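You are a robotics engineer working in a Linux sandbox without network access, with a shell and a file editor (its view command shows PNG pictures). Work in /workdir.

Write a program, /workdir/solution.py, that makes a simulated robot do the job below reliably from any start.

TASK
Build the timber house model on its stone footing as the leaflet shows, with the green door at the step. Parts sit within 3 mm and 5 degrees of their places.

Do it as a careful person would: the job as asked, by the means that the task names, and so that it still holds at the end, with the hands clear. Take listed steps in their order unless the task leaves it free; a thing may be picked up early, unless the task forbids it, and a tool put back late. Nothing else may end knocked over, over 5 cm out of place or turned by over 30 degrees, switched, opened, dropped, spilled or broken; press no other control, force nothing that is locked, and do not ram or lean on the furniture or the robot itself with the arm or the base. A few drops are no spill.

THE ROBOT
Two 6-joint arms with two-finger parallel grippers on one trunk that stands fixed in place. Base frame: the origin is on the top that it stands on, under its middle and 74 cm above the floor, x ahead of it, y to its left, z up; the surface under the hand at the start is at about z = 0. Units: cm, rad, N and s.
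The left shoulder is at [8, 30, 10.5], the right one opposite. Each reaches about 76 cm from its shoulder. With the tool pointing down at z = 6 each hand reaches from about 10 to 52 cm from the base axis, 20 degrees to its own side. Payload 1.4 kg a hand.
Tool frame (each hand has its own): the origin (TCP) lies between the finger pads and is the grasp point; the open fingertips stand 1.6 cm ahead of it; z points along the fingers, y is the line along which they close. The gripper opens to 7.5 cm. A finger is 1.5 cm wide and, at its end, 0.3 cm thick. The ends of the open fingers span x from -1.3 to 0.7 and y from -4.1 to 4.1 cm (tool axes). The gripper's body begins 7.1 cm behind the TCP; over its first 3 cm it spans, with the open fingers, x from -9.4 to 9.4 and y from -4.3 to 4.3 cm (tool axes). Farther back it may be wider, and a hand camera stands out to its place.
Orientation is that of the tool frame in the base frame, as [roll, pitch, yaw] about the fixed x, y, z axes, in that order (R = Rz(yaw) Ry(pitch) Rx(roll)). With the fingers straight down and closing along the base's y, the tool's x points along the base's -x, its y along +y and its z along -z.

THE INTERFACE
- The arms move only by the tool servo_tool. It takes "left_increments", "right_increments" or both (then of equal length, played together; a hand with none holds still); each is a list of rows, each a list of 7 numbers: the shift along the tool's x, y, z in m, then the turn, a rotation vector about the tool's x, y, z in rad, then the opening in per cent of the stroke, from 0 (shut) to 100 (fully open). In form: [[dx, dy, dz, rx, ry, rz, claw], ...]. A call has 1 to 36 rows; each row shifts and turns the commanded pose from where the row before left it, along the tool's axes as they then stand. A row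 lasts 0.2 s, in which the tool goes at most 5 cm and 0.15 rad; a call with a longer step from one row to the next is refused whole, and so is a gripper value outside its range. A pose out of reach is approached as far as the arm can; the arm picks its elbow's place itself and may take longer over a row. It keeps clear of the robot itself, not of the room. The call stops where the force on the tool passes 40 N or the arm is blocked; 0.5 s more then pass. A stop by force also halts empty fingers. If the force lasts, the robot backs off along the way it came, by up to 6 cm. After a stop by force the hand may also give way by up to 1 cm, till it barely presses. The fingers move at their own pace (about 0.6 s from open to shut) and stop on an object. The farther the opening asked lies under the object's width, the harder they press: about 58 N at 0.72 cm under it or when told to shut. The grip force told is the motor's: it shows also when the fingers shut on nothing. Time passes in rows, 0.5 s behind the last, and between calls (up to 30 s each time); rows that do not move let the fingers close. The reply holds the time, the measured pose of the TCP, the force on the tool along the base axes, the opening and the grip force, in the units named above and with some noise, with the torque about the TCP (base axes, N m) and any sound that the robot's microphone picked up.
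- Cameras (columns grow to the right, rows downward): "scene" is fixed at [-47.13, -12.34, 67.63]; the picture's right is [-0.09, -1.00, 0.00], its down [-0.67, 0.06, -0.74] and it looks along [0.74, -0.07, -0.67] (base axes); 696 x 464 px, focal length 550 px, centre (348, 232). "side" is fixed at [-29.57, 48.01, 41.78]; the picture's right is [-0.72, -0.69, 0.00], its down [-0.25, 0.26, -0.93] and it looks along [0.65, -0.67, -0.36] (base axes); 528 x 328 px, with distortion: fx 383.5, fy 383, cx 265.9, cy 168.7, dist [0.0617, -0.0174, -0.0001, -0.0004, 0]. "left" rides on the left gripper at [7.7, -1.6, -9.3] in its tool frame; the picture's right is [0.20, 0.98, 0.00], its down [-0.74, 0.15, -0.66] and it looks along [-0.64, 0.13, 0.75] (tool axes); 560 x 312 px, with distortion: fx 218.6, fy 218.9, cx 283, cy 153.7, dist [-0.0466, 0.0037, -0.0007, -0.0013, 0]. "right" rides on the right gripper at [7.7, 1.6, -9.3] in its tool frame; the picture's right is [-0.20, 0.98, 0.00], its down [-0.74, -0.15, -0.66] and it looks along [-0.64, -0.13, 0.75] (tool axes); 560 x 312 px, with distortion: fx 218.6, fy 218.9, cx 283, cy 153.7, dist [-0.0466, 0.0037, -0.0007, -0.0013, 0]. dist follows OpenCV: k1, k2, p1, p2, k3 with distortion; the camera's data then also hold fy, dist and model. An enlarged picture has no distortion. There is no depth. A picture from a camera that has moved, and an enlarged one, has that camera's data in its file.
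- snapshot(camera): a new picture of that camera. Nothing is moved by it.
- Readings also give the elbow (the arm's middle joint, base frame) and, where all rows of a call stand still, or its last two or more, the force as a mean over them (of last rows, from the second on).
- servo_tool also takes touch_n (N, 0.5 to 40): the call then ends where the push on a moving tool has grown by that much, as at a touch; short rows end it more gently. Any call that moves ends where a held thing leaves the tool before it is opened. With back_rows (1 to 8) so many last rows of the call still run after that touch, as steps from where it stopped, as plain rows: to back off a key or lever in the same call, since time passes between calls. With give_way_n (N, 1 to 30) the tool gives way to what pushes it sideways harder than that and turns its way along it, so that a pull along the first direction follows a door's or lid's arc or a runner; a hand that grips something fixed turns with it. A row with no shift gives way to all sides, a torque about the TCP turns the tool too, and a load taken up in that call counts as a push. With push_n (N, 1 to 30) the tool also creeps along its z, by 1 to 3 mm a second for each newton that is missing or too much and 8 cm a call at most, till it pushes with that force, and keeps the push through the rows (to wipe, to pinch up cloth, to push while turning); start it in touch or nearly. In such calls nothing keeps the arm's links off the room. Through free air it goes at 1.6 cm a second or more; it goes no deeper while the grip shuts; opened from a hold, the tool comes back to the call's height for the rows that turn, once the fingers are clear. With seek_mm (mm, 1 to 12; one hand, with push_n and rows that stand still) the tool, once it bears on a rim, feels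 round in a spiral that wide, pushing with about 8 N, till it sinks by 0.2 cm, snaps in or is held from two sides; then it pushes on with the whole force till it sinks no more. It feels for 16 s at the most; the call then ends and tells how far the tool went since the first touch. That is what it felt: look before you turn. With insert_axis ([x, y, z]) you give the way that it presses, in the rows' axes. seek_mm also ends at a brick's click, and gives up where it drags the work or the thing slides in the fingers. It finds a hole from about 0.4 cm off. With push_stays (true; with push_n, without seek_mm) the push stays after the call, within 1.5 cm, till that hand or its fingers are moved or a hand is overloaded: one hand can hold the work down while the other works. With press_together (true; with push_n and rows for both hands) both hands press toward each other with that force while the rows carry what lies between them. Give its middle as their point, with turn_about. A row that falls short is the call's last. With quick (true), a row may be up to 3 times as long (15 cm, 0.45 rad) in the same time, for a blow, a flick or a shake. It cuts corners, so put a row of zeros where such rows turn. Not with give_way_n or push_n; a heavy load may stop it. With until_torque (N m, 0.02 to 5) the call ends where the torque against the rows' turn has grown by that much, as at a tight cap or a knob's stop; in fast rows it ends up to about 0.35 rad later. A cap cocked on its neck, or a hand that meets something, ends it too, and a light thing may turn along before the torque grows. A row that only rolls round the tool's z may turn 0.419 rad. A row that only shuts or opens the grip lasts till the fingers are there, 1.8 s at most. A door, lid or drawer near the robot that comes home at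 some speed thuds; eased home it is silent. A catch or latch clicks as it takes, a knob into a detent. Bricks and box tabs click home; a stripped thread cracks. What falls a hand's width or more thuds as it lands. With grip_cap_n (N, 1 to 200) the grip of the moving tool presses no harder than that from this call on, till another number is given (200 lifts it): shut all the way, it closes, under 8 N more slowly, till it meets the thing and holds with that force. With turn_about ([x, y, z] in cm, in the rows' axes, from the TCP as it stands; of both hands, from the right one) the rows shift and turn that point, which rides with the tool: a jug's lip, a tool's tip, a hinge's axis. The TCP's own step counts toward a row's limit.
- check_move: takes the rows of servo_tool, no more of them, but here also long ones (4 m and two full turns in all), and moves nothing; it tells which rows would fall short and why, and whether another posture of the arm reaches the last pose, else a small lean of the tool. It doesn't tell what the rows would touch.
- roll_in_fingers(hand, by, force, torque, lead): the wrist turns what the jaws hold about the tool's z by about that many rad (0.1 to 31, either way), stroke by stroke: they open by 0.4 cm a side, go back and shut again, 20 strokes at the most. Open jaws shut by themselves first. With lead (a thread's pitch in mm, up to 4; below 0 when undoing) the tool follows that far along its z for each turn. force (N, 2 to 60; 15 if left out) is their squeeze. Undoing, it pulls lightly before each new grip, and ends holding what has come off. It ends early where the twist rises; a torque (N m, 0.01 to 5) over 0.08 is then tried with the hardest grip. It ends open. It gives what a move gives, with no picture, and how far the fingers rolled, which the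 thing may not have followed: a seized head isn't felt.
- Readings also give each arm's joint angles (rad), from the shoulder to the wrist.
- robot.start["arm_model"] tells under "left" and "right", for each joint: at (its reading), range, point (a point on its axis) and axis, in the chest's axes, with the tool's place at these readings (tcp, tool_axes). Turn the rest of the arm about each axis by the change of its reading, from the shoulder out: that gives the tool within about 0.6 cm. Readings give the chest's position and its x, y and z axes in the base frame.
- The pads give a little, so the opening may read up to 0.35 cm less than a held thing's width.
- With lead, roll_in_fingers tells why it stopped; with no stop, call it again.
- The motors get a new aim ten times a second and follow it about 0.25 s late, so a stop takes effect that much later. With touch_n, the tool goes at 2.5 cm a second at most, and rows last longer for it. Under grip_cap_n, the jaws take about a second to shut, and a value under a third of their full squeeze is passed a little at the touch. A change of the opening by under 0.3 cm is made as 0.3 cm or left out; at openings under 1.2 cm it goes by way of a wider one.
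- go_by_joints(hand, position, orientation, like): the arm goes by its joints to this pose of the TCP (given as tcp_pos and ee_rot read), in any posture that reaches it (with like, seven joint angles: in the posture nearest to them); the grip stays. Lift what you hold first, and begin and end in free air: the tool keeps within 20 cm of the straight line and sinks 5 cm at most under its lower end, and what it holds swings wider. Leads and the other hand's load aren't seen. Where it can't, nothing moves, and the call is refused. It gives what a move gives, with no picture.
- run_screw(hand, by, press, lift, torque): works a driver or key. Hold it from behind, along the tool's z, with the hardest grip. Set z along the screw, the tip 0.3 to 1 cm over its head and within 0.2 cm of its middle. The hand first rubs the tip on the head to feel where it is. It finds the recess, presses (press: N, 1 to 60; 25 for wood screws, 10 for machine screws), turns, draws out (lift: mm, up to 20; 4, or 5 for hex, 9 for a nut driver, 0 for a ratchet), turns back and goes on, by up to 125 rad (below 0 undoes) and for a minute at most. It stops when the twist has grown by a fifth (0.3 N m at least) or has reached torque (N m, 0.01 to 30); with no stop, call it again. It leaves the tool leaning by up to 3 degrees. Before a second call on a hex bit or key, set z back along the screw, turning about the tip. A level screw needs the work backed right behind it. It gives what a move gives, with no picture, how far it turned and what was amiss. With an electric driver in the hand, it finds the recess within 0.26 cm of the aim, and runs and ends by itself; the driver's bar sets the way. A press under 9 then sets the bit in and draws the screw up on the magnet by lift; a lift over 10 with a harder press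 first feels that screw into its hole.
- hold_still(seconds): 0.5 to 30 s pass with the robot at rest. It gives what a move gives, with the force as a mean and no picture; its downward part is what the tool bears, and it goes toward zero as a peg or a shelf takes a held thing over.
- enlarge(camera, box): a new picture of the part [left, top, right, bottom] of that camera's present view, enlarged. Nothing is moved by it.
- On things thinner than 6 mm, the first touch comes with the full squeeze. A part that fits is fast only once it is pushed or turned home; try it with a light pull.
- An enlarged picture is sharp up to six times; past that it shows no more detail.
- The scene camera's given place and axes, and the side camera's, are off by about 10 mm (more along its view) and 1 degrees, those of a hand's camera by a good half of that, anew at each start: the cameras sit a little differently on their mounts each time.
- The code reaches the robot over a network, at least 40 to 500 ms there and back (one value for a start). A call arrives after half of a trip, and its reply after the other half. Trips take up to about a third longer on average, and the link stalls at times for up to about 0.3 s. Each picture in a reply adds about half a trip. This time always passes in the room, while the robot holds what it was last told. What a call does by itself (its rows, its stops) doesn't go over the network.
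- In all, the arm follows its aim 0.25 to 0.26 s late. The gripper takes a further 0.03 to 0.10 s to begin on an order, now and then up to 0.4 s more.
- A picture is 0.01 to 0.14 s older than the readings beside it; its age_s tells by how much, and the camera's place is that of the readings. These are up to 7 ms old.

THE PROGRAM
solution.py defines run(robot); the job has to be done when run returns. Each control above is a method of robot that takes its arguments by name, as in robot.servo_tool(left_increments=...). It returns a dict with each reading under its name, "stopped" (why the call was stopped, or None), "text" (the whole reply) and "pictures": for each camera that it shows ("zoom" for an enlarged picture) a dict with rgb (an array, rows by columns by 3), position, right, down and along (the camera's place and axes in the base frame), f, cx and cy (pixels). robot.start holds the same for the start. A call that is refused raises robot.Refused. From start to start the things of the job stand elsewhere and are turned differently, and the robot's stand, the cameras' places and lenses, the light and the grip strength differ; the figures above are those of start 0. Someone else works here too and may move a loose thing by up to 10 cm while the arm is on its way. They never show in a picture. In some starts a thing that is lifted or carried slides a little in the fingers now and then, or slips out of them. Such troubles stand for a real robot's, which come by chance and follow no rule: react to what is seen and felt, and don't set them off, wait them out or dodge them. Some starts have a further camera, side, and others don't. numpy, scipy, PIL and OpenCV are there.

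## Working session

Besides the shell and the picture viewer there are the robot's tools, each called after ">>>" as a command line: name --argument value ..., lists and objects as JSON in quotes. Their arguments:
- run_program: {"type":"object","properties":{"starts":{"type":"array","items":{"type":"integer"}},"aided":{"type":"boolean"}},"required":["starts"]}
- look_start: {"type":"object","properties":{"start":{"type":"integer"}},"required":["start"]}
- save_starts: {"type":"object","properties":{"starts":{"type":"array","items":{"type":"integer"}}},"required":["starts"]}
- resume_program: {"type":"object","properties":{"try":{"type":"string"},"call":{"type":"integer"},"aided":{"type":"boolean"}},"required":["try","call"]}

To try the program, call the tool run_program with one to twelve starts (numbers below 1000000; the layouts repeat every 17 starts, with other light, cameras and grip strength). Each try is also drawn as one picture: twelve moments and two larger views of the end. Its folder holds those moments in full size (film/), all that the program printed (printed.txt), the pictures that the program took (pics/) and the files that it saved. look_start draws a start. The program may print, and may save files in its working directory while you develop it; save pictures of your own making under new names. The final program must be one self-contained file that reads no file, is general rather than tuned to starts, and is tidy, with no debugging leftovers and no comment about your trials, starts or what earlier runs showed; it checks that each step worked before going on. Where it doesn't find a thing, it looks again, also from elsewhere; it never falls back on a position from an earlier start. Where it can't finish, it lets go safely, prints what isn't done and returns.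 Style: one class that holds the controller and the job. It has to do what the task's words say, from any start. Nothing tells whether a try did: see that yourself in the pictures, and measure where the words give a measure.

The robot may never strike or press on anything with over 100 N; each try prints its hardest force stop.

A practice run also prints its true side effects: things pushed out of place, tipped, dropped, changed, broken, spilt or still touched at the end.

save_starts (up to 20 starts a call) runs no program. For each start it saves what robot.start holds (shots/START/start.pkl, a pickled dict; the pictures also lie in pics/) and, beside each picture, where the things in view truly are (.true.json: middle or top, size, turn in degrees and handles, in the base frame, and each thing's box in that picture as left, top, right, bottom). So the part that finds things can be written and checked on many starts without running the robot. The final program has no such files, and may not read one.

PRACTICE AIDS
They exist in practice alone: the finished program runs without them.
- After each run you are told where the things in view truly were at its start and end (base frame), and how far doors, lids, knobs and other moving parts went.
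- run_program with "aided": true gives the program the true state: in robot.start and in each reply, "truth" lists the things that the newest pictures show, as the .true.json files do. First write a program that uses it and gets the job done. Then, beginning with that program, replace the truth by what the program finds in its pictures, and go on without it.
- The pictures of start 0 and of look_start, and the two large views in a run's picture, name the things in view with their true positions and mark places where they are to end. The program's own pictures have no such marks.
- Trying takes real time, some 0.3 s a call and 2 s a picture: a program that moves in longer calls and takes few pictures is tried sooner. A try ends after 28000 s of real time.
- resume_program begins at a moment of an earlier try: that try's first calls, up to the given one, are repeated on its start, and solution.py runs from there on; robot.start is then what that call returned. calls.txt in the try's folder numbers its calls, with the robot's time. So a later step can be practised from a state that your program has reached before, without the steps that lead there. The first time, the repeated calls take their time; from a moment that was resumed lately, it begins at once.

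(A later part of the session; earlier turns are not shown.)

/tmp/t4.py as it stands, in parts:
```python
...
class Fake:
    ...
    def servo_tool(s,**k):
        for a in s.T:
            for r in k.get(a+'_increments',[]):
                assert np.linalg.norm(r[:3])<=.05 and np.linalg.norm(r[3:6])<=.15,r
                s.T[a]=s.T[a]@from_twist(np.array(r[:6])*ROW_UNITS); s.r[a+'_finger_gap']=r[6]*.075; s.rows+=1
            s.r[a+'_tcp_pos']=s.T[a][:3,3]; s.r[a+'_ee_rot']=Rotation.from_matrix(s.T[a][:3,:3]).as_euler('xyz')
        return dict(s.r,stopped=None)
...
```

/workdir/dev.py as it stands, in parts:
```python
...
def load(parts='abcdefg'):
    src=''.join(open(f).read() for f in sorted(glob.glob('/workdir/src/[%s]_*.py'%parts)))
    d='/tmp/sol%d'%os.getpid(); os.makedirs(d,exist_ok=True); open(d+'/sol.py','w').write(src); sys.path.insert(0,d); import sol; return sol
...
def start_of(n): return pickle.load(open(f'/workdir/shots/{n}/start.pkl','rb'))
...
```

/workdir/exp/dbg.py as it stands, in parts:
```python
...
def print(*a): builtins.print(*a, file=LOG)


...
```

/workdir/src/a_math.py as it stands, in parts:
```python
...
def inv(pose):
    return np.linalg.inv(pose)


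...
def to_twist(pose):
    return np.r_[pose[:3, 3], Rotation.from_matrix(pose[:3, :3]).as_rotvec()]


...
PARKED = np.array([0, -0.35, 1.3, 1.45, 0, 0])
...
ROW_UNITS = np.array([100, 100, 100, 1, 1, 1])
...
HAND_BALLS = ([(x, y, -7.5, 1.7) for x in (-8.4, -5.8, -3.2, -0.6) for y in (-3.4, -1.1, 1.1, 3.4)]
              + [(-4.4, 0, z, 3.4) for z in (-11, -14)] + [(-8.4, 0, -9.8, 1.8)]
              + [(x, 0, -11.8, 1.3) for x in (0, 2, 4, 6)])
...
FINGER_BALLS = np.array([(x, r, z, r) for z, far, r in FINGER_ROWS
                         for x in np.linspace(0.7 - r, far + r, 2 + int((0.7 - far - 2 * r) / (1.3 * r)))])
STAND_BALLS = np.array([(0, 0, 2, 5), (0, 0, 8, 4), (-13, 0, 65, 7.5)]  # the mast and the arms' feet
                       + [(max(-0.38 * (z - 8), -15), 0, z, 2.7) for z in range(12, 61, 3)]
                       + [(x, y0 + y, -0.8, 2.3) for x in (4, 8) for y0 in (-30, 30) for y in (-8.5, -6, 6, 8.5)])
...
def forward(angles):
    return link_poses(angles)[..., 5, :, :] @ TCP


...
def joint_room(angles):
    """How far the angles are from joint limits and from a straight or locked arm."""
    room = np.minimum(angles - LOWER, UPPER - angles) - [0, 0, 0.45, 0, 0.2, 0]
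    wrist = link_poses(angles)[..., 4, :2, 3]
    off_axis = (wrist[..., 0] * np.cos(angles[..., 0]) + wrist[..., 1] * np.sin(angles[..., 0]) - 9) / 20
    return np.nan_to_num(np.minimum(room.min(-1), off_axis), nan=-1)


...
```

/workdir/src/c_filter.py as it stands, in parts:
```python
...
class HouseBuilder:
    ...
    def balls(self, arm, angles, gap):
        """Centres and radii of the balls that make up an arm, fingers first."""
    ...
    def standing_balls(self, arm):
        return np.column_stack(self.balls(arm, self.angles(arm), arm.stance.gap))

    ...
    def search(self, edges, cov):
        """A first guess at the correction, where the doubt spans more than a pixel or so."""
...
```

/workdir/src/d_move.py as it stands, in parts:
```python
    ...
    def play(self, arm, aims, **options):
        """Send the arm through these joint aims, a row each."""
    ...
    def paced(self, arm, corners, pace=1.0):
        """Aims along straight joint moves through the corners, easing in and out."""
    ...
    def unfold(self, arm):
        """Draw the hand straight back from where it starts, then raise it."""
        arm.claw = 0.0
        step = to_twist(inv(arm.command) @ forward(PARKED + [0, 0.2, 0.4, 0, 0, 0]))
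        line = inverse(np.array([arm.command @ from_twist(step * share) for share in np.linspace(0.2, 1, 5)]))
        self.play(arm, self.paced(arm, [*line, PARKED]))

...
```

```bash
cd /workdir && ls runs/018_start2/film runs/018_start2/*.png; sed -n '/FOUND/,$p' runs/018_start2/log.txt | cut -c1-220 | tail -50 | head -10; sed -n 236,244p runs/018_start2/calls.txt
cat > solution.py <<'E'
import numpy as np
def run(robot):
    r=robot.hold_still(seconds=1)
    print(r['text'])
    r=robot.check_move(right_increments=[[0,0,0,0,0,0,50]])
    print(r['text'])
    r=robot.servo_tool(right_increments=[[0,0,-0.002,0,0,0,50]])
    print(r['text'])
    robot.snapshot(camera='scene')
E
```

```text
runs/018_start2/film.png

runs/018_start2/film:
00_0s.png
01_28s.png
02_63s.png
03_82s.png
04_106s.png
05_157s.png
06_205s.png
07_256s.png
08_308s.png
09_371s.png
10_467s.png
11_524s.png
      [d39 c234] err [-0.04  0.    0.02] yaw 1 tilt 0.3/0
   misfit [0.03 0.02 0.37] 24.4 0.86 [-0.5  0.5  3.4]
      [d40 c240] err [-0.02  0.    0.  ] yaw 1 tilt 0.1/0
   released [-0.02 -0.02  0.   -0.   -0.   -0.01] 80.9 0.89
=== call 240 clock 492 cpu 166
PLAN 12 post pick right 6.4 [15.8 28.8  0. ] direct
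      [d41 c246] err [-0.08 -0.11  0.  ] yaw -0 tilt 0.0/0
   hover 13.6 0.9
      [d42 c247] err [-0.08 -0.08  0.  ] yaw -0 tilt 0.0/0
   hover 18.9 0.7
236 491.9 s servo_tool
237 492.0 s enlarge
238 492.2 s enlarge
239 492.5 s enlarge
240 492.7 s enlarge
241 497.4 s servo_tool
242 498.6 s servo_tool
243 500.6 s servo_tool
244 500.7 s enlarge
```

>>> resume_program --try "018_start2" --call 247

```text
start 2: the program ran to its end; ended at 504 s after 4 calls; force stops 0; side effects: none; picture: runs/019_start2/film.png
truly, at the start (base frame, cm): stone footing middle [33.0, 16.0, 1.3], turned -82.0 degrees; corner post middle [22.2, 29.7, 4.9], turned -108.0 degrees; corner post middle [16.7, 28.9, 4.9], turned 38.0 degrees; corner post middle [17.4, 39.3, 4.9], turned -73.0 degrees; corner post middle [20.2, 48.8, 4.9], turned -23.0 degrees; window wall middle [39.9, 42.8, 3.9], turned 6.0 degrees; end wall middle [40.6, 37.3, 3.9], turned 6.0 degrees; end wall middle [39.3, 48.3, 3.9], turned 6.0 degrees; door wall middle [38.7, 53.7, 3.9], turned 6.0 degrees; wall plate middle [12.5, 5.4, 0.5], turned -95.0 degrees; wall plate middle [19.2, -2.4, 0.5], turned -88.0 degrees; gable middle [40.8, -0.4, 2.3], turned -87.0 degrees; gable middle [41.4, -6.6, 2.3], turned -89.0 degrees; ridge beam middle [31.5, -12.8, 2.6], turned -77.0 degrees; roof middle [49.6, -20.4, 3.2], turned -123.0 degrees; chimney middle [35.1, -26.0, 1.5], turned -111.0 degrees
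truly, at the end (base frame, cm): stone footing middle [33.0, 16.0, 1.3], turned -82.0 degrees; corner post middle [28.2, 21.4, 5.7], turned -83.0 degrees; corner post middle [16.7, 28.9, 4.9], turned 38.0 degrees; corner post middle [37.8, 10.5, 5.7], turned 97.0 degrees; corner post middle [36.2, 22.5, 5.7], turned -173.0 degrees; window wall middle [39.9, 42.8, 3.9], turned 6.0 degrees; end wall middle [40.6, 37.3, 3.9], turned 6.0 degrees; end wall middle [39.3, 48.3, 3.9], turned 6.0 degrees; door wall middle [38.7, 53.7, 3.9], turned 6.0 degrees; wall plate middle [12.5, 5.4, 0.5], turned -95.0 degrees; wall plate middle [19.2, -2.4, 0.5], turned -88.0 degrees; gable middle [40.8, -0.4, 2.3], turned -87.0 degrees; gable middle [41.4, -6.6, 2.3], turned -89.0 degrees; ridge beam middle [31.5, -12.8, 2.6], turned -77.0 degrees; roof middle [49.6, -20.4, 3.2], turned -123.0 degrees; chimney middle [35.1, -26.0, 1.5], turned -111.0 degrees
clock: 503.2
left_tcp_pos: [23.48, 44.32, 34.19]
left_ee_rot: [-3.112, 0.77, -2.436]
left_force: [0.9, -0.2, -0.7]
left_mean force: [0.1, -0.52, -0.9]
left_wrist_torque: [0.02, -0.03, 0.05]
left_finger_gap: 3.75
left_grip_force: 0.0
left_joint angles: [-0.71, -0.358, 0.0, 1.3, 1.429, 1.536, -0.005]
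left_elbow: [0.51, 25.29, 35.19]
right_tcp_pos: [14.29, 22.41, 11.49]
right_ee_rot: [3.108, 0.654, -2.541]
right_force: [-0.3, -2.2, -1.1]
right_mean force: [-0.07, -2.42, -0.79]
right_wrist_torque: [-0.03, 0.02, -0.02]
right_finger_gap: 3.81
right_grip_force: 0.0
right_joint angles: [1.506, 0.757, 0.0, 0.883, 1.033, 2.047, 0.78]
right_elbow: [7.29, -9.89, 29.71]
chest position: [-0.02, 0.0, 10.5]
chest axes: [[1.0, 0.0, 0.0], [0.0, 1.0, 0.0], [0.0, 0.0, 1.0]]
every row is in reach
clock: 504.1
left_tcp_pos: [23.47, 44.33, 34.2]
left_ee_rot: [-3.112, 0.77, -2.436]
left_force: [0.1, 0.0, 0.2]
left_wrist_torque: [-0.01, -0.01, 0.03]
left_finger_gap: 3.75
left_grip_force: 0.1
left_joint angles: [-0.71, -0.358, 0.0, 1.3, 1.429, 1.536, -0.005]
left_elbow: [0.51, 25.29, 35.19]
right_tcp_pos: [14.21, 22.45, 11.49]
right_ee_rot: [3.108, 0.654, -2.541]
right_force: [0.2, -2.0, -0.6]
right_wrist_torque: [0.01, 0.02, -0.01]
right_finger_gap: 3.81
right_grip_force: 0.0
right_joint angles: [1.508, 0.757, 0.0, 0.883, 1.033, 2.049, 0.78]
right_elbow: [7.29, -9.89, 29.71]
right joints allow a turn about the tool's z of: [1.047, 0.0]
chest position: [-0.02, 0.0, 10.5]
chest axes: [[1.0, 0.0, 0.0], [0.0, 1.0, 0.0], [0.0, 0.0, 1.0]]
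```

```bash
cd /workdir && cat > exp/e11.py <<'E'

import pickle
def run(robot):
    b = HouseBuilder(robot)
    for arm in b.arms: b.unfold(arm)
    out = []
    rng = np.random.default_rng(1)
    for arm in b.arms[::-1]:
      other = b.other(arm)
      for pan in (0, 0.7):
        goal = PARKED + [other.side * pan, 0, 0, 0, 0, 0]
        if pan: b.play(other, b.paced(other, [goal]))
        q = rng.uniform([-0.8, -0.7, 0.6, 0.0, -1.2, -1.95], [2.5, 1.3, 2.6, 1.5, 1.2, 1.95], (60000, 6)); q[:, 0] *= -arm.side
        q = q[(np.abs(q[:, 1:4].sum(1) - 2.7) < 0.8) & (joint_room(q) > 0.05)]
        c, r = b.balls(arm, q, 4.0); c, r = c[:, :-2], r[:-2]
        keep = (c[..., 2] - r).min(1) > 1; q, c = q[keep], c[keep]
        ob = b.standing_balls(other)
        def dist(B): return np.array([(cdist(x, B[:, :3]) - B[:, 3] - r[:, None]).min() for x in c])
        do, ds = dist(ob), dist(STAND_BALLS)
        pick = np.r_[np.flatnonzero((do < 0) & (do > -3) & (ds > 3))[:35], np.flatnonzero((ds < 0) & (ds > -3) & (do > 5))[:35 * (pan == 0)]]
        for k in pick:
            sh = 1 - (1 - np.linspace(0, 1, 37)[1:]) ** 1.5
            way = arm.aim + sh[:, None] * (q[k] - arm.aim); rows = []; cmd = arm.command
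            for p in forward(way):
                rows.append([*(to_twist(inv(cmd) @ p) / ROW_UNITS).tolist(), 53.0]); cmd = p
            try: t = robot.check_move(**{arm.name + '_increments': rows})['text']
            except robot.Refused as e: t = 'REF ' + str(e)
            out.append((arm.name, other.stance.read, way, t))
        if pan: b.play(other, b.paced(other, [PARKED]))
    pickle.dump(out, open('cm.pkl', 'wb'))
    for o in out[:3] + out[40:43]: print(o[3][:400])
E
cat src/*.py exp/e11.py > solution.py
```

```text
(no output)
```

>>> run_program --starts '[2]'

```text
start 2: the program ran to its end; ended at 55 s after 216 calls; force stops 0; side effects: none; picture: runs/020_start2/film.png
truly, at the start (base frame, cm): stone footing middle [33.0, 16.0, 1.3], turned -82.0 degrees; corner post middle [22.2, 29.7, 4.9], turned -108.0 degrees; corner post middle [16.7, 28.9, 4.9], turned 38.0 degrees; corner post middle [17.4, 39.3, 4.9], turned -73.0 degrees; corner post middle [20.2, 48.8, 4.9], turned -23.0 degrees; window wall middle [39.9, 42.8, 3.9], turned 6.0 degrees; end wall middle [40.6, 37.3, 3.9], turned 6.0 degrees; end wall middle [39.3, 48.3, 3.9], turned 6.0 degrees; door wall middle [38.7, 53.7, 3.9], turned 6.0 degrees; wall plate middle [12.5, 5.4, 0.5], turned -95.0 degrees; wall plate middle [19.2, -2.4, 0.5], turned -88.0 degrees; gable middle [40.8, -0.4, 2.3], turned -87.0 degrees; gable middle [41.4, -6.6, 2.3], turned -89.0 degrees; ridge beam middle [31.5, -12.8, 2.6], turned -77.0 degrees; roof middle [49.6, -20.4, 3.2], turned -123.0 degrees; chimney middle [35.1, -26.0, 1.5], turned -111.0 degrees
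truly, at the end (base frame, cm): stone footing middle [33.0, 16.0, 1.3], turned -82.0 degrees; corner post middle [22.2, 29.7, 4.9], turned -108.0 degrees; corner post middle [16.7, 28.9, 4.9], turned 38.0 degrees; corner post middle [17.4, 39.3, 4.9], turned -73.0 degrees; corner post middle [20.2, 48.8, 4.9], turned -23.0 degrees; window wall middle [39.9, 42.8, 3.9], turned 6.0 degrees; end wall middle [40.6, 37.3, 3.9], turned 6.0 degrees; end wall middle [39.3, 48.3, 3.9], turned 6.0 degrees; door wall middle [38.7, 53.7, 3.9], turned 6.0 degrees; wall plate middle [12.5, 5.4, 0.5], turned -95.0 degrees; wall plate middle [19.2, -2.4, 0.5], turned -88.0 degrees; gable middle [40.8, -0.4, 2.3], turned -87.0 degrees; gable middle [41.4, -6.6, 2.3], turned -89.0 degrees; ridge beam middle [31.5, -12.8, 2.6], turned -77.0 degrees; roof middle [49.6, -20.4, 3.2], turned -123.0 degrees; chimney middle [35.1, -26.0, 1.5], turned -111.0 degrees
every row is in reach
every row is in reach
right hand would fall short: row 34, 35, 36 (row 34: the arm would meet the other arm; short by 0.7 cm and 0.017 rad; no clear posture reaches the last pose from here; it does with the tool turned by [0.052, 0.087, 0.244] rad about the base axes)
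right hand would fall short: row 30, 31, 32, 33, 34, 35 (row 30: the arm would meet the robot's body; short by 0.3 cm and 0.017 rad; no clear posture reaches the last pose from here)
every row is in reach
right hand would fall short: row 35, 36 (row 35: the arm would meet the robot's body; short by 0.8 cm and 0.017 rad; no clear posture reaches the last pose from here; it does with the tool turned by [-0.105, 0.087, 0.227] rad about the base axes)
```

```bash
cd /workdir && cat > /tmp/c1.py <<'E'
from dev import *
import re
out=pickle.load(open('runs/020_start2/cm.pkl','rb'))
b=HouseBuilder(Record(start=start_of(2)))
nF=2*len(FINGER_BALLS)
def name(i,n):
    if i<nF: return 'finger'
    if i==nF: return 'lens'
    if i<nF+1+len(HAND_BALLS): return 'hand%d'%(i-nF-1)
    return 'L%d'%(n-i)
for nm,oq,way,t in out:
    arm=b.cameras[nm]; other=b.other(arm)
    ob=np.column_stack(b.balls(other,oq,0)); c,r=b.balls(arm,way,4.0); n=len(r); c,r=c[:,:-2],r[:-2]
    m=re.search(r'row (\d+): ([^;]*);',t)
    def d(k,B):
        D=cdist(c[k],B[:,:3])-B[:,3]-r[:,None]; i,j=np.unravel_index(D.argmin(),D.shape); return D.min(),i,j
    if m:
        k=int(m.group(1))-1; a,i,j=d(k,ob); s,i2,j2=d(k,STAND_BALLS)
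        if min(a,s)>0.3: print(nm,k,m.group(2)[14:],'| other %.1f %s-%s'%(a,name(i,n),name(j,n)),'| stand %.1f %s-%s'%(s,name(i2,n),STAND_BALLS[j2].round(0)))
E
./py /tmp/c1.py; python3 - <<'E'
import pickle,collections,re
out=pickle.load(open('/workdir/runs/020_start2/cm.pkl','rb'))
print(collections.Counter((re.search(r'row (\d+): ([^;]*);',t) or [0,0,t[:30]])[2] for *_,t in out))
E
```

```text
right 31 meet the other arm | other 0.4 finger-L14 | stand 9.9 L8-[  4. -24.  -1.   2.]
right 28 meet the other arm | other 2.9 lens-L14 | stand 10.0 L8-[  4. -24.  -1.   2.]
right 30 meet the other arm | other 1.4 finger-L3 | stand 9.8 L8-[  8. -24.  -1.   2.]
right 29 meet the other arm | other 0.6 hand0-L5 | stand 5.9 lens-[0. 0. 8. 4.]
right 23 meet the other arm | other 1.3 finger-L3 | stand 10.0 L8-[  8. -24.  -1.   2.]
right 24 meet the other arm | other 2.3 finger-L3 | stand 10.3 L8-[  8. -24.  -1.   2.]
right 31 meet the other arm | other 1.5 L15-L14 | stand 9.5 L8-[  8. -24.  -1.   2.]
right 32 meet the other arm | other 1.0 finger-L1 | stand 6.3 finger-[ 8. 24. -1.  2.]
right 29 meet the other arm | other 1.9 hand3-L14 | stand 9.8 L8-[  4. -24.  -1.   2.]
left 33 meet the other arm | other 0.4 finger-L4 | stand 9.6 L8-[ 4. 24. -1.  2.]
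left 31 meet the other arm | other 1.0 finger-L3 | stand 7.3 L9-[-12.   0.  39.   3.]
left 29 meet the other arm | other 0.6 finger-L14 | stand 7.3 lens-[-8.  0. 30.  3.]
left 28 meet the other arm | other 2.5 finger-L14 | stand 8.4 L13-[-13.   0.  42.   3.]
left 21 meet the other arm | other 1.4 finger-lens | stand 9.0 L11-[-10.   0.  33.   3.]
left 23 meet the other arm | other 1.7 finger-L3 | stand 6.2 lens-[-6.  0. 24.  3.]
left 30 meet the other arm | other 0.9 lens-L3 | stand 10.0 L8-[ 8. 24. -1.  2.]
left 29 meet the other arm | other 1.8 L15-L3 | stand 9.0 L9-[-10.   0.  33.   3.]
left 28 meet the other arm | other 2.4 finger-L3 | stand 9.1 L13-[-13.   0.  42.   3.]
left 27 meet the other arm | other 3.0 finger-L12 | stand 10.0 L8-[ 4. 24. -1.  2.]
left 27 meet the other arm | other 1.7 lens-L14 | stand 9.7 L8-[ 8. 24. -1.  2.]
left 28 meet the other arm | other 2.0 lens-L3 | stand 9.4 L8-[ 8. 24. -1.  2.]
left 28 meet the other arm | other 1.5 finger-L6 | stand 9.7 L8-[ 8. 24. -1.  2.]
left 28 meet the other arm | other 3.3 finger-L14 | stand 9.3 L16-[-13.   0.  65.   8.]
left 29 meet the other arm | other 0.9 finger-L3 | stand 10.2 L8-[ 8. 24. -1.  2.]
Counter({'the arm would meet the other arm': 117, "the arm would meet the robot's body": 53, 'every row is in reach': 40})
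```

```bash
cd /workdir && grep -h -B1 "study rack\|study leaflet" runs/018_*/log.txt | head -20; for r in runs/018_*; do grep -B1 "study rack" $r/log.txt | head -1 | sed "s|^|$r|"; done; cat runs/018_*/log.txt | grep doubt | grep -o "('[a-z ]*'" | sort | uniq -c; cat runs/018_*/log.txt | grep REVIEW | awk '{print $2,$3}' | sed 's/\[.*//' | sort | uniq -c
```

```text
REVIEW leaflet [48.   0.5  0. ]
   study leaflet 2 31.1 [] 0.94
--
REVIEW leaflet [47.9  0.5  0. ]
   study leaflet 2 35.4 [] 0.95
--
      [d55] 
   study rack 2 47.4 [] 0.69
--
REVIEW leaflet [60.5 -7.5  0. ]
   study leaflet 2 16.0 [] 0.86
--
REVIEW leaflet [60.4 -7.5  0. ]
   study leaflet 2 21.4 [] 0.99
--
      [d56] 
   study rack 2 32.1 [] 0.83
--
      [d76] 
   study rack 2 36.0 [] 0.8
runs/018_start14      [d55] 
runs/018_start15      [d56] 
runs/018_start3      [d53] 
runs/018_start8      [d52] 
     12 ('chimney'
      5 ('door wall'
      9 ('end wall'
      2 ('gable'
     27 ('leaflet'
      3 ('plate'
     11 ('post'
     28 ('rack'
     17 ('roof'
     20 ('window wall'
      2 door wall
     11 leaflet 
      3 post 
     18 rack 
      1 roof 
```

View /workdir/runs/018_start15/d056_try.jpg

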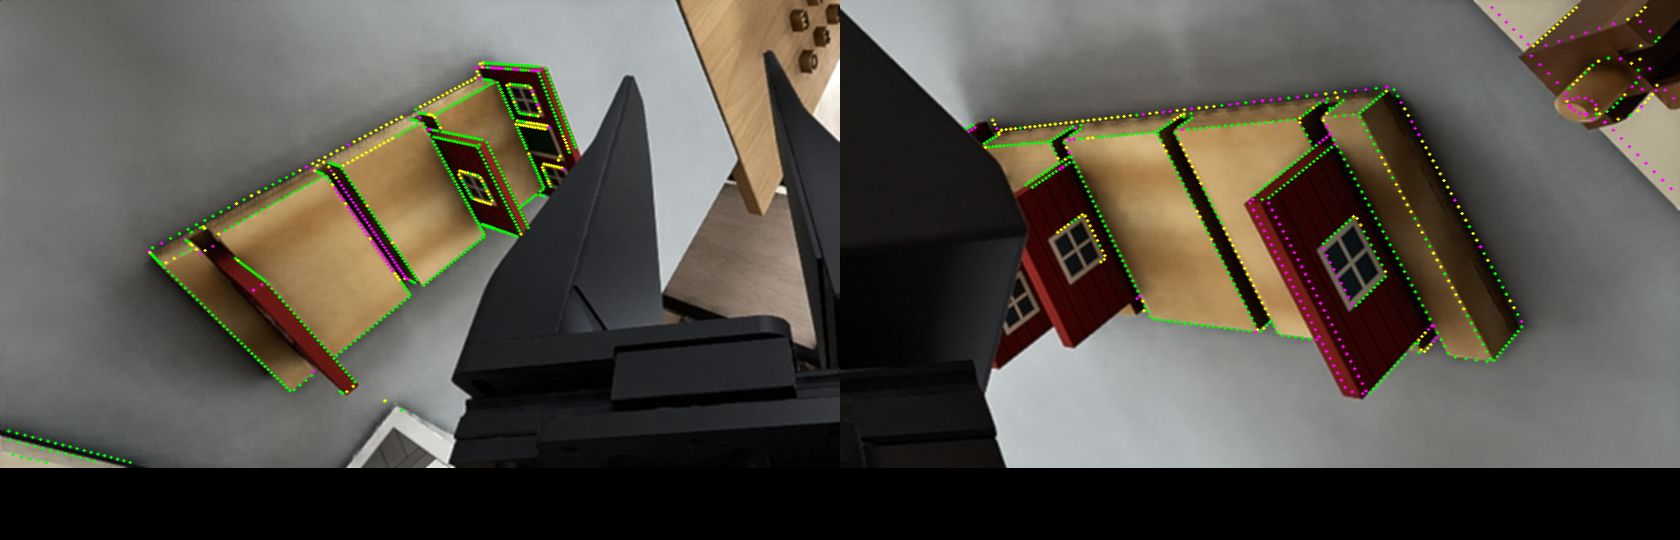

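```bash
cd /workdir && for r in runs/018_*; do grep -A1 -E "doubt.*(rack|leaflet)" $r/log.txt | paste - - - | cut -c1-130 | sed "s|^|${r#runs/018_}|" | head -12; done
```

```text
start14   doubt [('leaflet', 13, 0.04)]	      [d13 c101] err [-0.03  0.06  0.05] yaw -0 tilt 0.3/0	--
start14   doubt [('leaflet', 10, -0.04)]	      [d14 c106] err [-0.02  0.09  0.1 ] yaw -0 tilt 0.4/0	--
start14   doubt [('leaflet', 10, -0.03)]	      [d15 c111] err [-0.02  0.05  0.05] yaw -0 tilt 0.1/1	--
start14   doubt [('leaflet', 13, 0.08)]	      [d18 c124] err [-0.03  0.1   0.02] yaw 0 tilt 0.2/0	--
start14   doubt [('leaflet', 15, 0.15)]	      [d28 c174] err [-0.    0.06  0.02] yaw 0 tilt 0.1/0	--
start14   doubt [('rack', 39, 0.23)]	      [d54 c288] err [0.04 0.07 0.02] yaw -0 tilt 0.5/0	
start15   doubt [('leaflet', 14, 0.14)]	      [d16 c106] err [ 0.04 -0.03  0.06] yaw -0 tilt 0.2/0	--
start15   doubt [('leaflet', 17, 0.08)]	      [d20 c125] err [ 0.12 -0.    0.02] yaw -0 tilt 0.1/0	--
start15   doubt [('leaflet', 11, -0.03)]	      [d28 c156] err [-0.03  0.02  0.05] yaw 0 tilt 1.1/1	--
start15   doubt [('leaflet', 11, -0.04)]	      [d29 c161] err [-0.04 -0.05  0.07] yaw -0 tilt 0.3/0	--
start15   doubt [('leaflet', 10, -0.01)]	      [d30 c165] err [-0.05 -0.05 -0.02] yaw -0 tilt 0.4/0	--
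start15   doubt [('leaflet', 10, -0.02)]	      [d31 c169] err [-0.04 -0.05  0.03] yaw -0 tilt 0.4/0	--
start15   doubt [('leaflet', 12, -0.01)]	      [d32 c174] err [-0.01  0.02 -0.  ] yaw -0 tilt 0.0/0	--
start15   doubt [('rack', 11, -0.05)]	      [d53 c268] err [ 0.32  0.03 -0.06] yaw -1 tilt 0.1/0	--
start15   doubt [('rack', 15, 0.02)]	      [d54 c270] err [ 0.32  0.04 -0.06] yaw -1 tilt 0.1/0	--
start15   doubt [('rack', 45, 0.26)]	      [d55 c275] err [ 0.19 -0.02  0.  ] yaw -0 tilt 0.1/0	--
start15   doubt [('rack', 41, 0.25)]	      [d75 c345] err [ 0.13  0.02 -0.02] yaw -0 tilt 0.1/0	--
start15   doubt [('rack', 18, 0.16)]	      [d86 c384] err [ 0.08 -0.06 -0.06] yaw -0 tilt 0.4/0	--
start17   doubt [('leaflet', 5, -0.17)]	      [d24 c140] err [0.01 0.03 0.06] yaw 0 tilt 0.7/1	
start2   doubt [('leaflet', 9, -0.13)]	      [d14 c102] err [-0.06  0.07  0.06] yaw 1 tilt 0.6/0	--
start2   doubt [('leaflet', 7, -0.19)]	      [d15 c109] err [-0.04  0.04  0.1 ] yaw 1 tilt 0.2/0	--
start2   doubt [('leaflet', 6, -0.21)]	      [d16 c114] err [-0.04  0.08  0.03] yaw 1 tilt 0.1/1	--
start2   doubt [('leaflet', 6, -0.28)]	      [d17 c119] err [-0.03  0.08  0.03] yaw 1 tilt 0.0/0	--
start2   doubt [('leaflet', 9, -0.02)]	      [d18 c125] err [-0.04  0.01 -0.  ] yaw 1 tilt 0.0/0	--
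start2   doubt [('leaflet', 12, 0.11)]	      [d25 c162] err [-0.01  0.01  0.09] yaw 1 tilt 0.0/0	
start3   doubt [('leaflet', 17, 0.08)]	      [d11 c92] err [-0.02  0.    0.06] yaw 0 tilt 0.1/0	--
start3   doubt [('leaflet', 15, 0.05)]	      [d12 c98] err [-0.04  0.01  0.09] yaw -0 tilt 0.0/0	--
start3   doubt [('leaflet', 14, 0.11)]	      [d13 c103] err [-0.04  0.04  0.06] yaw -0 tilt 0.0/0	--
start3   doubt [('leaflet', 13, 0.09)]	      [d14 c108] err [-0.04 -0.06  0.08] yaw -0 tilt 0.1/0	--
start3   doubt [('leaflet', 16, 0.16)]	      [d15 c114] err [-0.04 -0.07 -0.01] yaw -0 tilt 0.1/0	--
start3   doubt [('rack', 11, -0.04)]	      [d49 c259] err [-0.13 -0.06 -0.07] yaw 0 tilt 0.1/0	--
start3   doubt [('rack', 11, -0.06)]	      [d50 c261] err [-0.12 -0.06 -0.07] yaw 0 tilt 0.1/0	--
start3   doubt [('rack', 18, 0.16)]	      [d65 c325] err [ 0.02 -0.03 -0.07] yaw 0 tilt 0.4/0	--
start3   doubt [('rack', 19, 0.18)]	      [d66 c327] err [ 0.01 -0.02 -0.07] yaw 0 tilt 0.4/0	--
start3   doubt [('rack', 43, 0.25)]	      [d73 c369] err [-0.   -0.05  0.03] yaw -0 tilt 0.3/0	--
start3   doubt [('rack', 40, 0.25), ('end wall', 27, 0.69)]	      [d74] err [-0.01 -0.04  0.  ] yaw 0 tilt 0.2/0	--
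start3   doubt [('rack', 25, 0.2)]	      [d82 c402] err [-0.05 -0.07 -0.08] yaw 1 tilt 0.2/0	--
start8   doubt [('leaflet', 12, 0.11)]	      [d13 c95] err [-0.01 -0.01  0.01] yaw 1 tilt 0.8/0	--
start8   doubt [('rack', 14, 0.14)]	      [d49 c268] err [-0.18 -0.   -0.05] yaw 1 tilt 0.1/0	--
start8   doubt [('rack', 16, 0.1)]	      [d50 c270] err [-0.18 -0.   -0.05] yaw 1 tilt 0.1/0	--
start8   doubt [('rack', 19, 0.19)]	      [d69 c342] err [-0.08 -0.06 -0.07] yaw 1 tilt 0.2/0	--
start8   doubt [('rack', 21, 0.15)]	      [d70 c345] err [-0.08 -0.06 -0.07] yaw 1 tilt 0.1/0	--
start8   doubt [('rack', 18, 0.1), ('end wall', 17, 0.58)]	      [d79] err [-0.   -0.09 -0.33] yaw 1 tilt 0.9/0	--
start8   doubt [('rack', 23, 0.18)]	      [d85 c417] err [-0.14 -0.01 -0.06] yaw 1 tilt 0.1/0	--
start8   doubt [('rack', 57, 0.2)]	      [d86 c425] err [-0.14 -0.08 -0.03] yaw 1 tilt 0.4/0	--
start8   doubt [('rack', 9, 0.02)]	      [d94 c472] err [ 0.   -0.07  0.03] yaw 0 tilt 0.3/0	--
start8   doubt [('rack', 45, 0.23)]	      [d139 c669] err [ 0.01 -0.02 -0.01] yaw 1 tilt 0.4/1	--
start8   doubt [('rack', 37, 0.23)]	      [d142 c685] err [ 0.02 -0.01  0.04] yaw 1 tilt 0.2/0	--
start8   doubt [('rack', 15, 0.07)]	      [d164 c791] err [-0.02 -0.03 -0.04] yaw 0 tilt 0.1/0	
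```

```bash
cd /workdir && python3 - <<'E'
import json,glob,collections
d=collections.defaultdict(list)
for f in glob.glob('shots/*/pics/*.true.json')+glob.glob('runs/018_start3/pics/*.true.json')[:200]:
    for t in json.load(open(f))['things']: d[t['name']].append(t)
for k,v in d.items(): print(k,len(v),{a:b for a,b in v[0].items() if a not in('box','name')})
E
ls runs/018_start3/pics | sed -n 1,8p; cat exp/fitcad2.py; cat exp/freecam.py | head -60; cat exp/par.json
```

```text
stone footing 100 {'centre': [35.0, 16.6, 1.3], 'size': [20.0, 16.0, 2.5], 'yaw': -105.0, 'tilt': 0, 'foot_top_z': [0.0, 2.5]}
corner post 400 {'centre': [21.8, 31.1, 4.9], 'size': [2.0, 2.0, 9.8], 'yaw': -75.0, 'tilt': 0, 'foot_top_z': [0.0, 9.8]}
window wall 100 {'centre': [34.6, 38.4, 3.9], 'size': [10.8, 0.6, 6.5], 'yaw': -7.0, 'tilt': 0, 'foot_top_z': [0.6, 7.1]}
end wall 200 {'centre': [33.9, 32.9, 3.9], 'size': [6.9, 0.6, 6.5], 'yaw': -7.0, 'tilt': 0, 'foot_top_z': [0.6, 7.1]}
door wall 100 {'centre': [35.8, 49.3, 3.9], 'size': [10.9, 0.6, 6.5], 'yaw': -7.0, 'tilt': 0, 'foot_top_z': [0.6, 7.1]}
wall plate 200 {'centre': [9.1, 5.7, 0.5], 'size': [15.2, 2.0, 1.0], 'yaw': -85.0, 'tilt': 0, 'foot_top_z': [0.0, 1.0]}
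gable 200 {'centre': [39.4, -2.2, 2.3], 'size': [2.0, 11.6, 4.7], 'yaw': -83.0, 'tilt': 0, 'foot_top_z': [0.0, 4.7]}
ridge beam 100 {'centre': [28.6, -7.8, 2.6], 'size': [15.6, 1.2, 5.2], 'yaw': -94.0, 'tilt': 0, 'foot_top_z': [0.0, 5.2]}
roof 100 {'centre': [41.6, -24.7, 3.2], 'size': [17.2, 14.4, 6.4], 'yaw': -112.0, 'tilt': 0, 'foot_top_z': [0.0, 6.4]}
chimney 96 {'centre': [23.7, -13.4, 1.5], 'size': [2.2, 2.2, 3.0], 'yaw': -56.0, 'tilt': 0, 'foot_top_z': [0.0, 3.0]}
house leaflet 4 {'centre': [48.7, 0.1, 13.3], 'size': [42.0, 19.3, 26.5], 'yaw': -47.0, 'tilt': 0, 'foot_top_z': [0.0, 26.5]}
000_left.json
000_left.png
000_right.json
000_right.png
000_scene.json
000_scene.png
000_side.json
000_side.png
from cad0 import *
import sys,inspect,json,os; sys.path.insert(0,'..'); from mont import mont
np.set_printoptions(precision=3,suppress=True,linewidth=170)
obs=pickle.load(open('obs.pkl','rb'))
PAR={n:{k:p.default for k,p in inspect.signature(f).parameters.items()} for n,f in MK.items()}
if os.path.exists('par.json'):
    for n,p in json.load(open('par.json')).items(): PAR[n].update({k:v for k,v in p.items() if k in PAR[n]})
SH={n:Shape(*f(**PAR[n]),step=0.15) for n,f in MK.items()}
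FIX={'corner post':[],'end wall':['L'],'window wall':['L'],'door wall':['L'],'wall plate':['L'],'gable':['L','H'],'ridge beam':['L','H'],'roof':['L','Y','H'],'chimney':['w','H'],'rack':['p','zb'],'stone footing':['px','py']}
ims=[]
for name in (sys.argv[1:] or MK):
    O=[o for o in obs if o['names'][o['k']]==name]; keys=[k for k in PAR[name] if k not in FIX[name]]; p0=np.array([PAR[name][k] for k in keys]); p=p0.copy()
    for o in O: o['T0']=o['T'][o['k']]
    for sg in (7,5,4,3,2,1.5,1.5):
        par=dict(PAR[name],**dict(zip(keys,p))); sh=SH[name]=Shape(*MK[name](**par),step=0.15)
        dP=np.array([(sh.points(*MK[name](**dict(par,**{k:par[k]+1e-3})))-sh.P)/1e-3 for k in keys])
        Hs=np.eye(len(keys))*100; bs=-100*(p-p0); good=0
        for o in O:
            k=o['k']; B=[(SH[n],T) for n,T in zip(o['names'],o['T']) if np.linalg.norm(T[:3,3]-o['T'][k][:3,3])<25 or T is o['T'][k]]; kk=[i for i,b in enumerate(B) if b[1] is o['T'][k]][0]
            Hp=np.diag([1,1,1,1500,1500,1500.]); T,info=track(o['v'],B,kk,o['T0'],Hp,(sg,)); o['T'][k]=T; o['inl']=0
            if info is None: continue
            o['inl']=info['inl']
            if sg<3 and info['inl']<0.3: continue
            good+=1; J=info['J']; K=np.einsum('pnk,nk->np',dP[:,info['idx']],J[:,:3]); r=info['r']; w=info['w']/(1+(r/(0.5*sg))**2)**2*0.5
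            A=J.T@(J*w[:,None])+Hp; Bm=J.T@(K*w[:,None]); S=np.linalg.solve(A,Bm).T
            Hs+=K.T@(K*w[:,None])-S@Bm; bs+=K.T@(w*r)-S@(J.T@(w*r))
        p=p+np.linalg.solve(Hs,bs)
    PAR[name].update(dict(zip(keys,p.round(3).tolist()))); sd=np.sqrt(np.diag(np.linalg.inv(Hs)))
    print(name,good,'/',len(O),'inl %.2f'%np.median([o['inl'] for o in O]),' '.join('%s=%.3f(%.0f)'%(k,v,s*1000) for k,v,s in zip(keys,p,sd)))
    o=max(O,key=lambda o:o['inl']*o['v'].f/o['T'][o['k']][2,3]); ims.append(cv2.resize(draw(o['v'],[(SH[name],o['T'][o['k']])],1),(560,340)))
json.dump(PAR,open('par.json','w')); pickle.dump(obs,open('obs2.pkl','wb')); mont(ims,'../v/a.png',3,0.85)
from dev import *
import io,contextlib
for run in sys.argv[1:]:
    b,V,n=new_log(run,lambda e:e['tag'].endswith('.0'))
    for kk,T in layout(n): b.add_thing(kk,T,ON_TABLE*[.06,.06,1,1,1,.05])
    with contextlib.redirect_stdout(io.StringIO()): b.register(V)
    out=[]
    for v in V:
        if v.camera.name not in('left','right'): continue
        arm=v.camera; P=b.viewpoint(arm,v.stance)[0]; best=None; N=len(b.cov); bb=b.belief()
        for s in (1,.4,1.6):
            cam=Record(name='free',errors=np.zeros(6),mount=P,at=b.add_states(np.array([.5,.5,.5,.015,.015,.015])*s)); b.cameras['free']=cam
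            w=Record(**{**vars(v),'camera':cam,'stance':None}); b.fit([w]); sh=sum(t.shown for t in b.things); m=sum(t.shown*t.match for t in b.things)/max(sh,1e-6)
            if best is None or m>best[0]: best=(m,sh,b.viewpoint(cam)[0],b.cov[cam.at,cam.at].copy())
            del b.cameras['free']; b.restore(bb)
        out.append(dict(arm=arm.name,stance=vars(v.stance),match=best[0],shown=best[1],pose=best[2],cov=best[3]))
    print(run,' '.join('%.2f/%d'%(o['match'],o['shown']) for o in out)); pickle.dump(out,open(f'runs/{run}/free.pkl','wb'))
{"stone footing": {"a": 1.021, "ay": 1.044, "c": 0.084, "cz": 0.138, "zb": 1.304, "zf": 1.2, "sx": 1.769, "s0": -7.377, "s1": -5.821, "sz": 2.954, "px": 6, "py": 4}, "corner post": {"w": 0.355, "d": 0.503, "c": 0.151, "cz": 0.15, "H": 7.807, "r": 0.355, "rt": 0.2, "zt": 9.422}, "end wall": {"L": 3.425, "h": 1.114, "z0": 2.768, "z1": 5.12}, "window wall": {"L": 5.425, "h": 1.002, "z0": 2.731, "z1": 5.108, "x": 2.331}, "door wall": {"L": 5.425, "h": 1.12, "z0": 2.736, "z1": 5.114, "x": 3.203, "dw": 1.413, "dz": 5.364}, "wall plate": {"L": 7.6, "x": 6.019, "r": 0.409, "w": 0.976}, "gable": {"L": 5.8, "zb": 1.222, "t": 0.406, "l": 5.808, "z0": 1.229, "n": 0.64, "zn": 3.436, "n2": 0.786, "H": 4.7, "zc": 4.536, "w": 0.977}, "ridge beam": {"L": 7.8, "k": 5.559, "zk": 0.645, "zb": 1.982, "p": 0.405, "c": 0.009, "H": 5.2, "w": 0.596, "wk": 0.606, "cz": 0.202}, "roof": {"L": 8.6, "Y": 7.2, "ye": 6.88, "ze": 0.471, "w": 0.897, "zc": 5.032, "H": 6.4, "zu": 4.982, "a": 0.478, "zi": 4.277}, "chimney": {"w": 1.1, "a": 0.459, "H": 3}, "rack": {"w": 3.887, "L": 10.096, "H": 2.172, "s": 0.381, "p": 5.5, "zb": 0.6}}
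```

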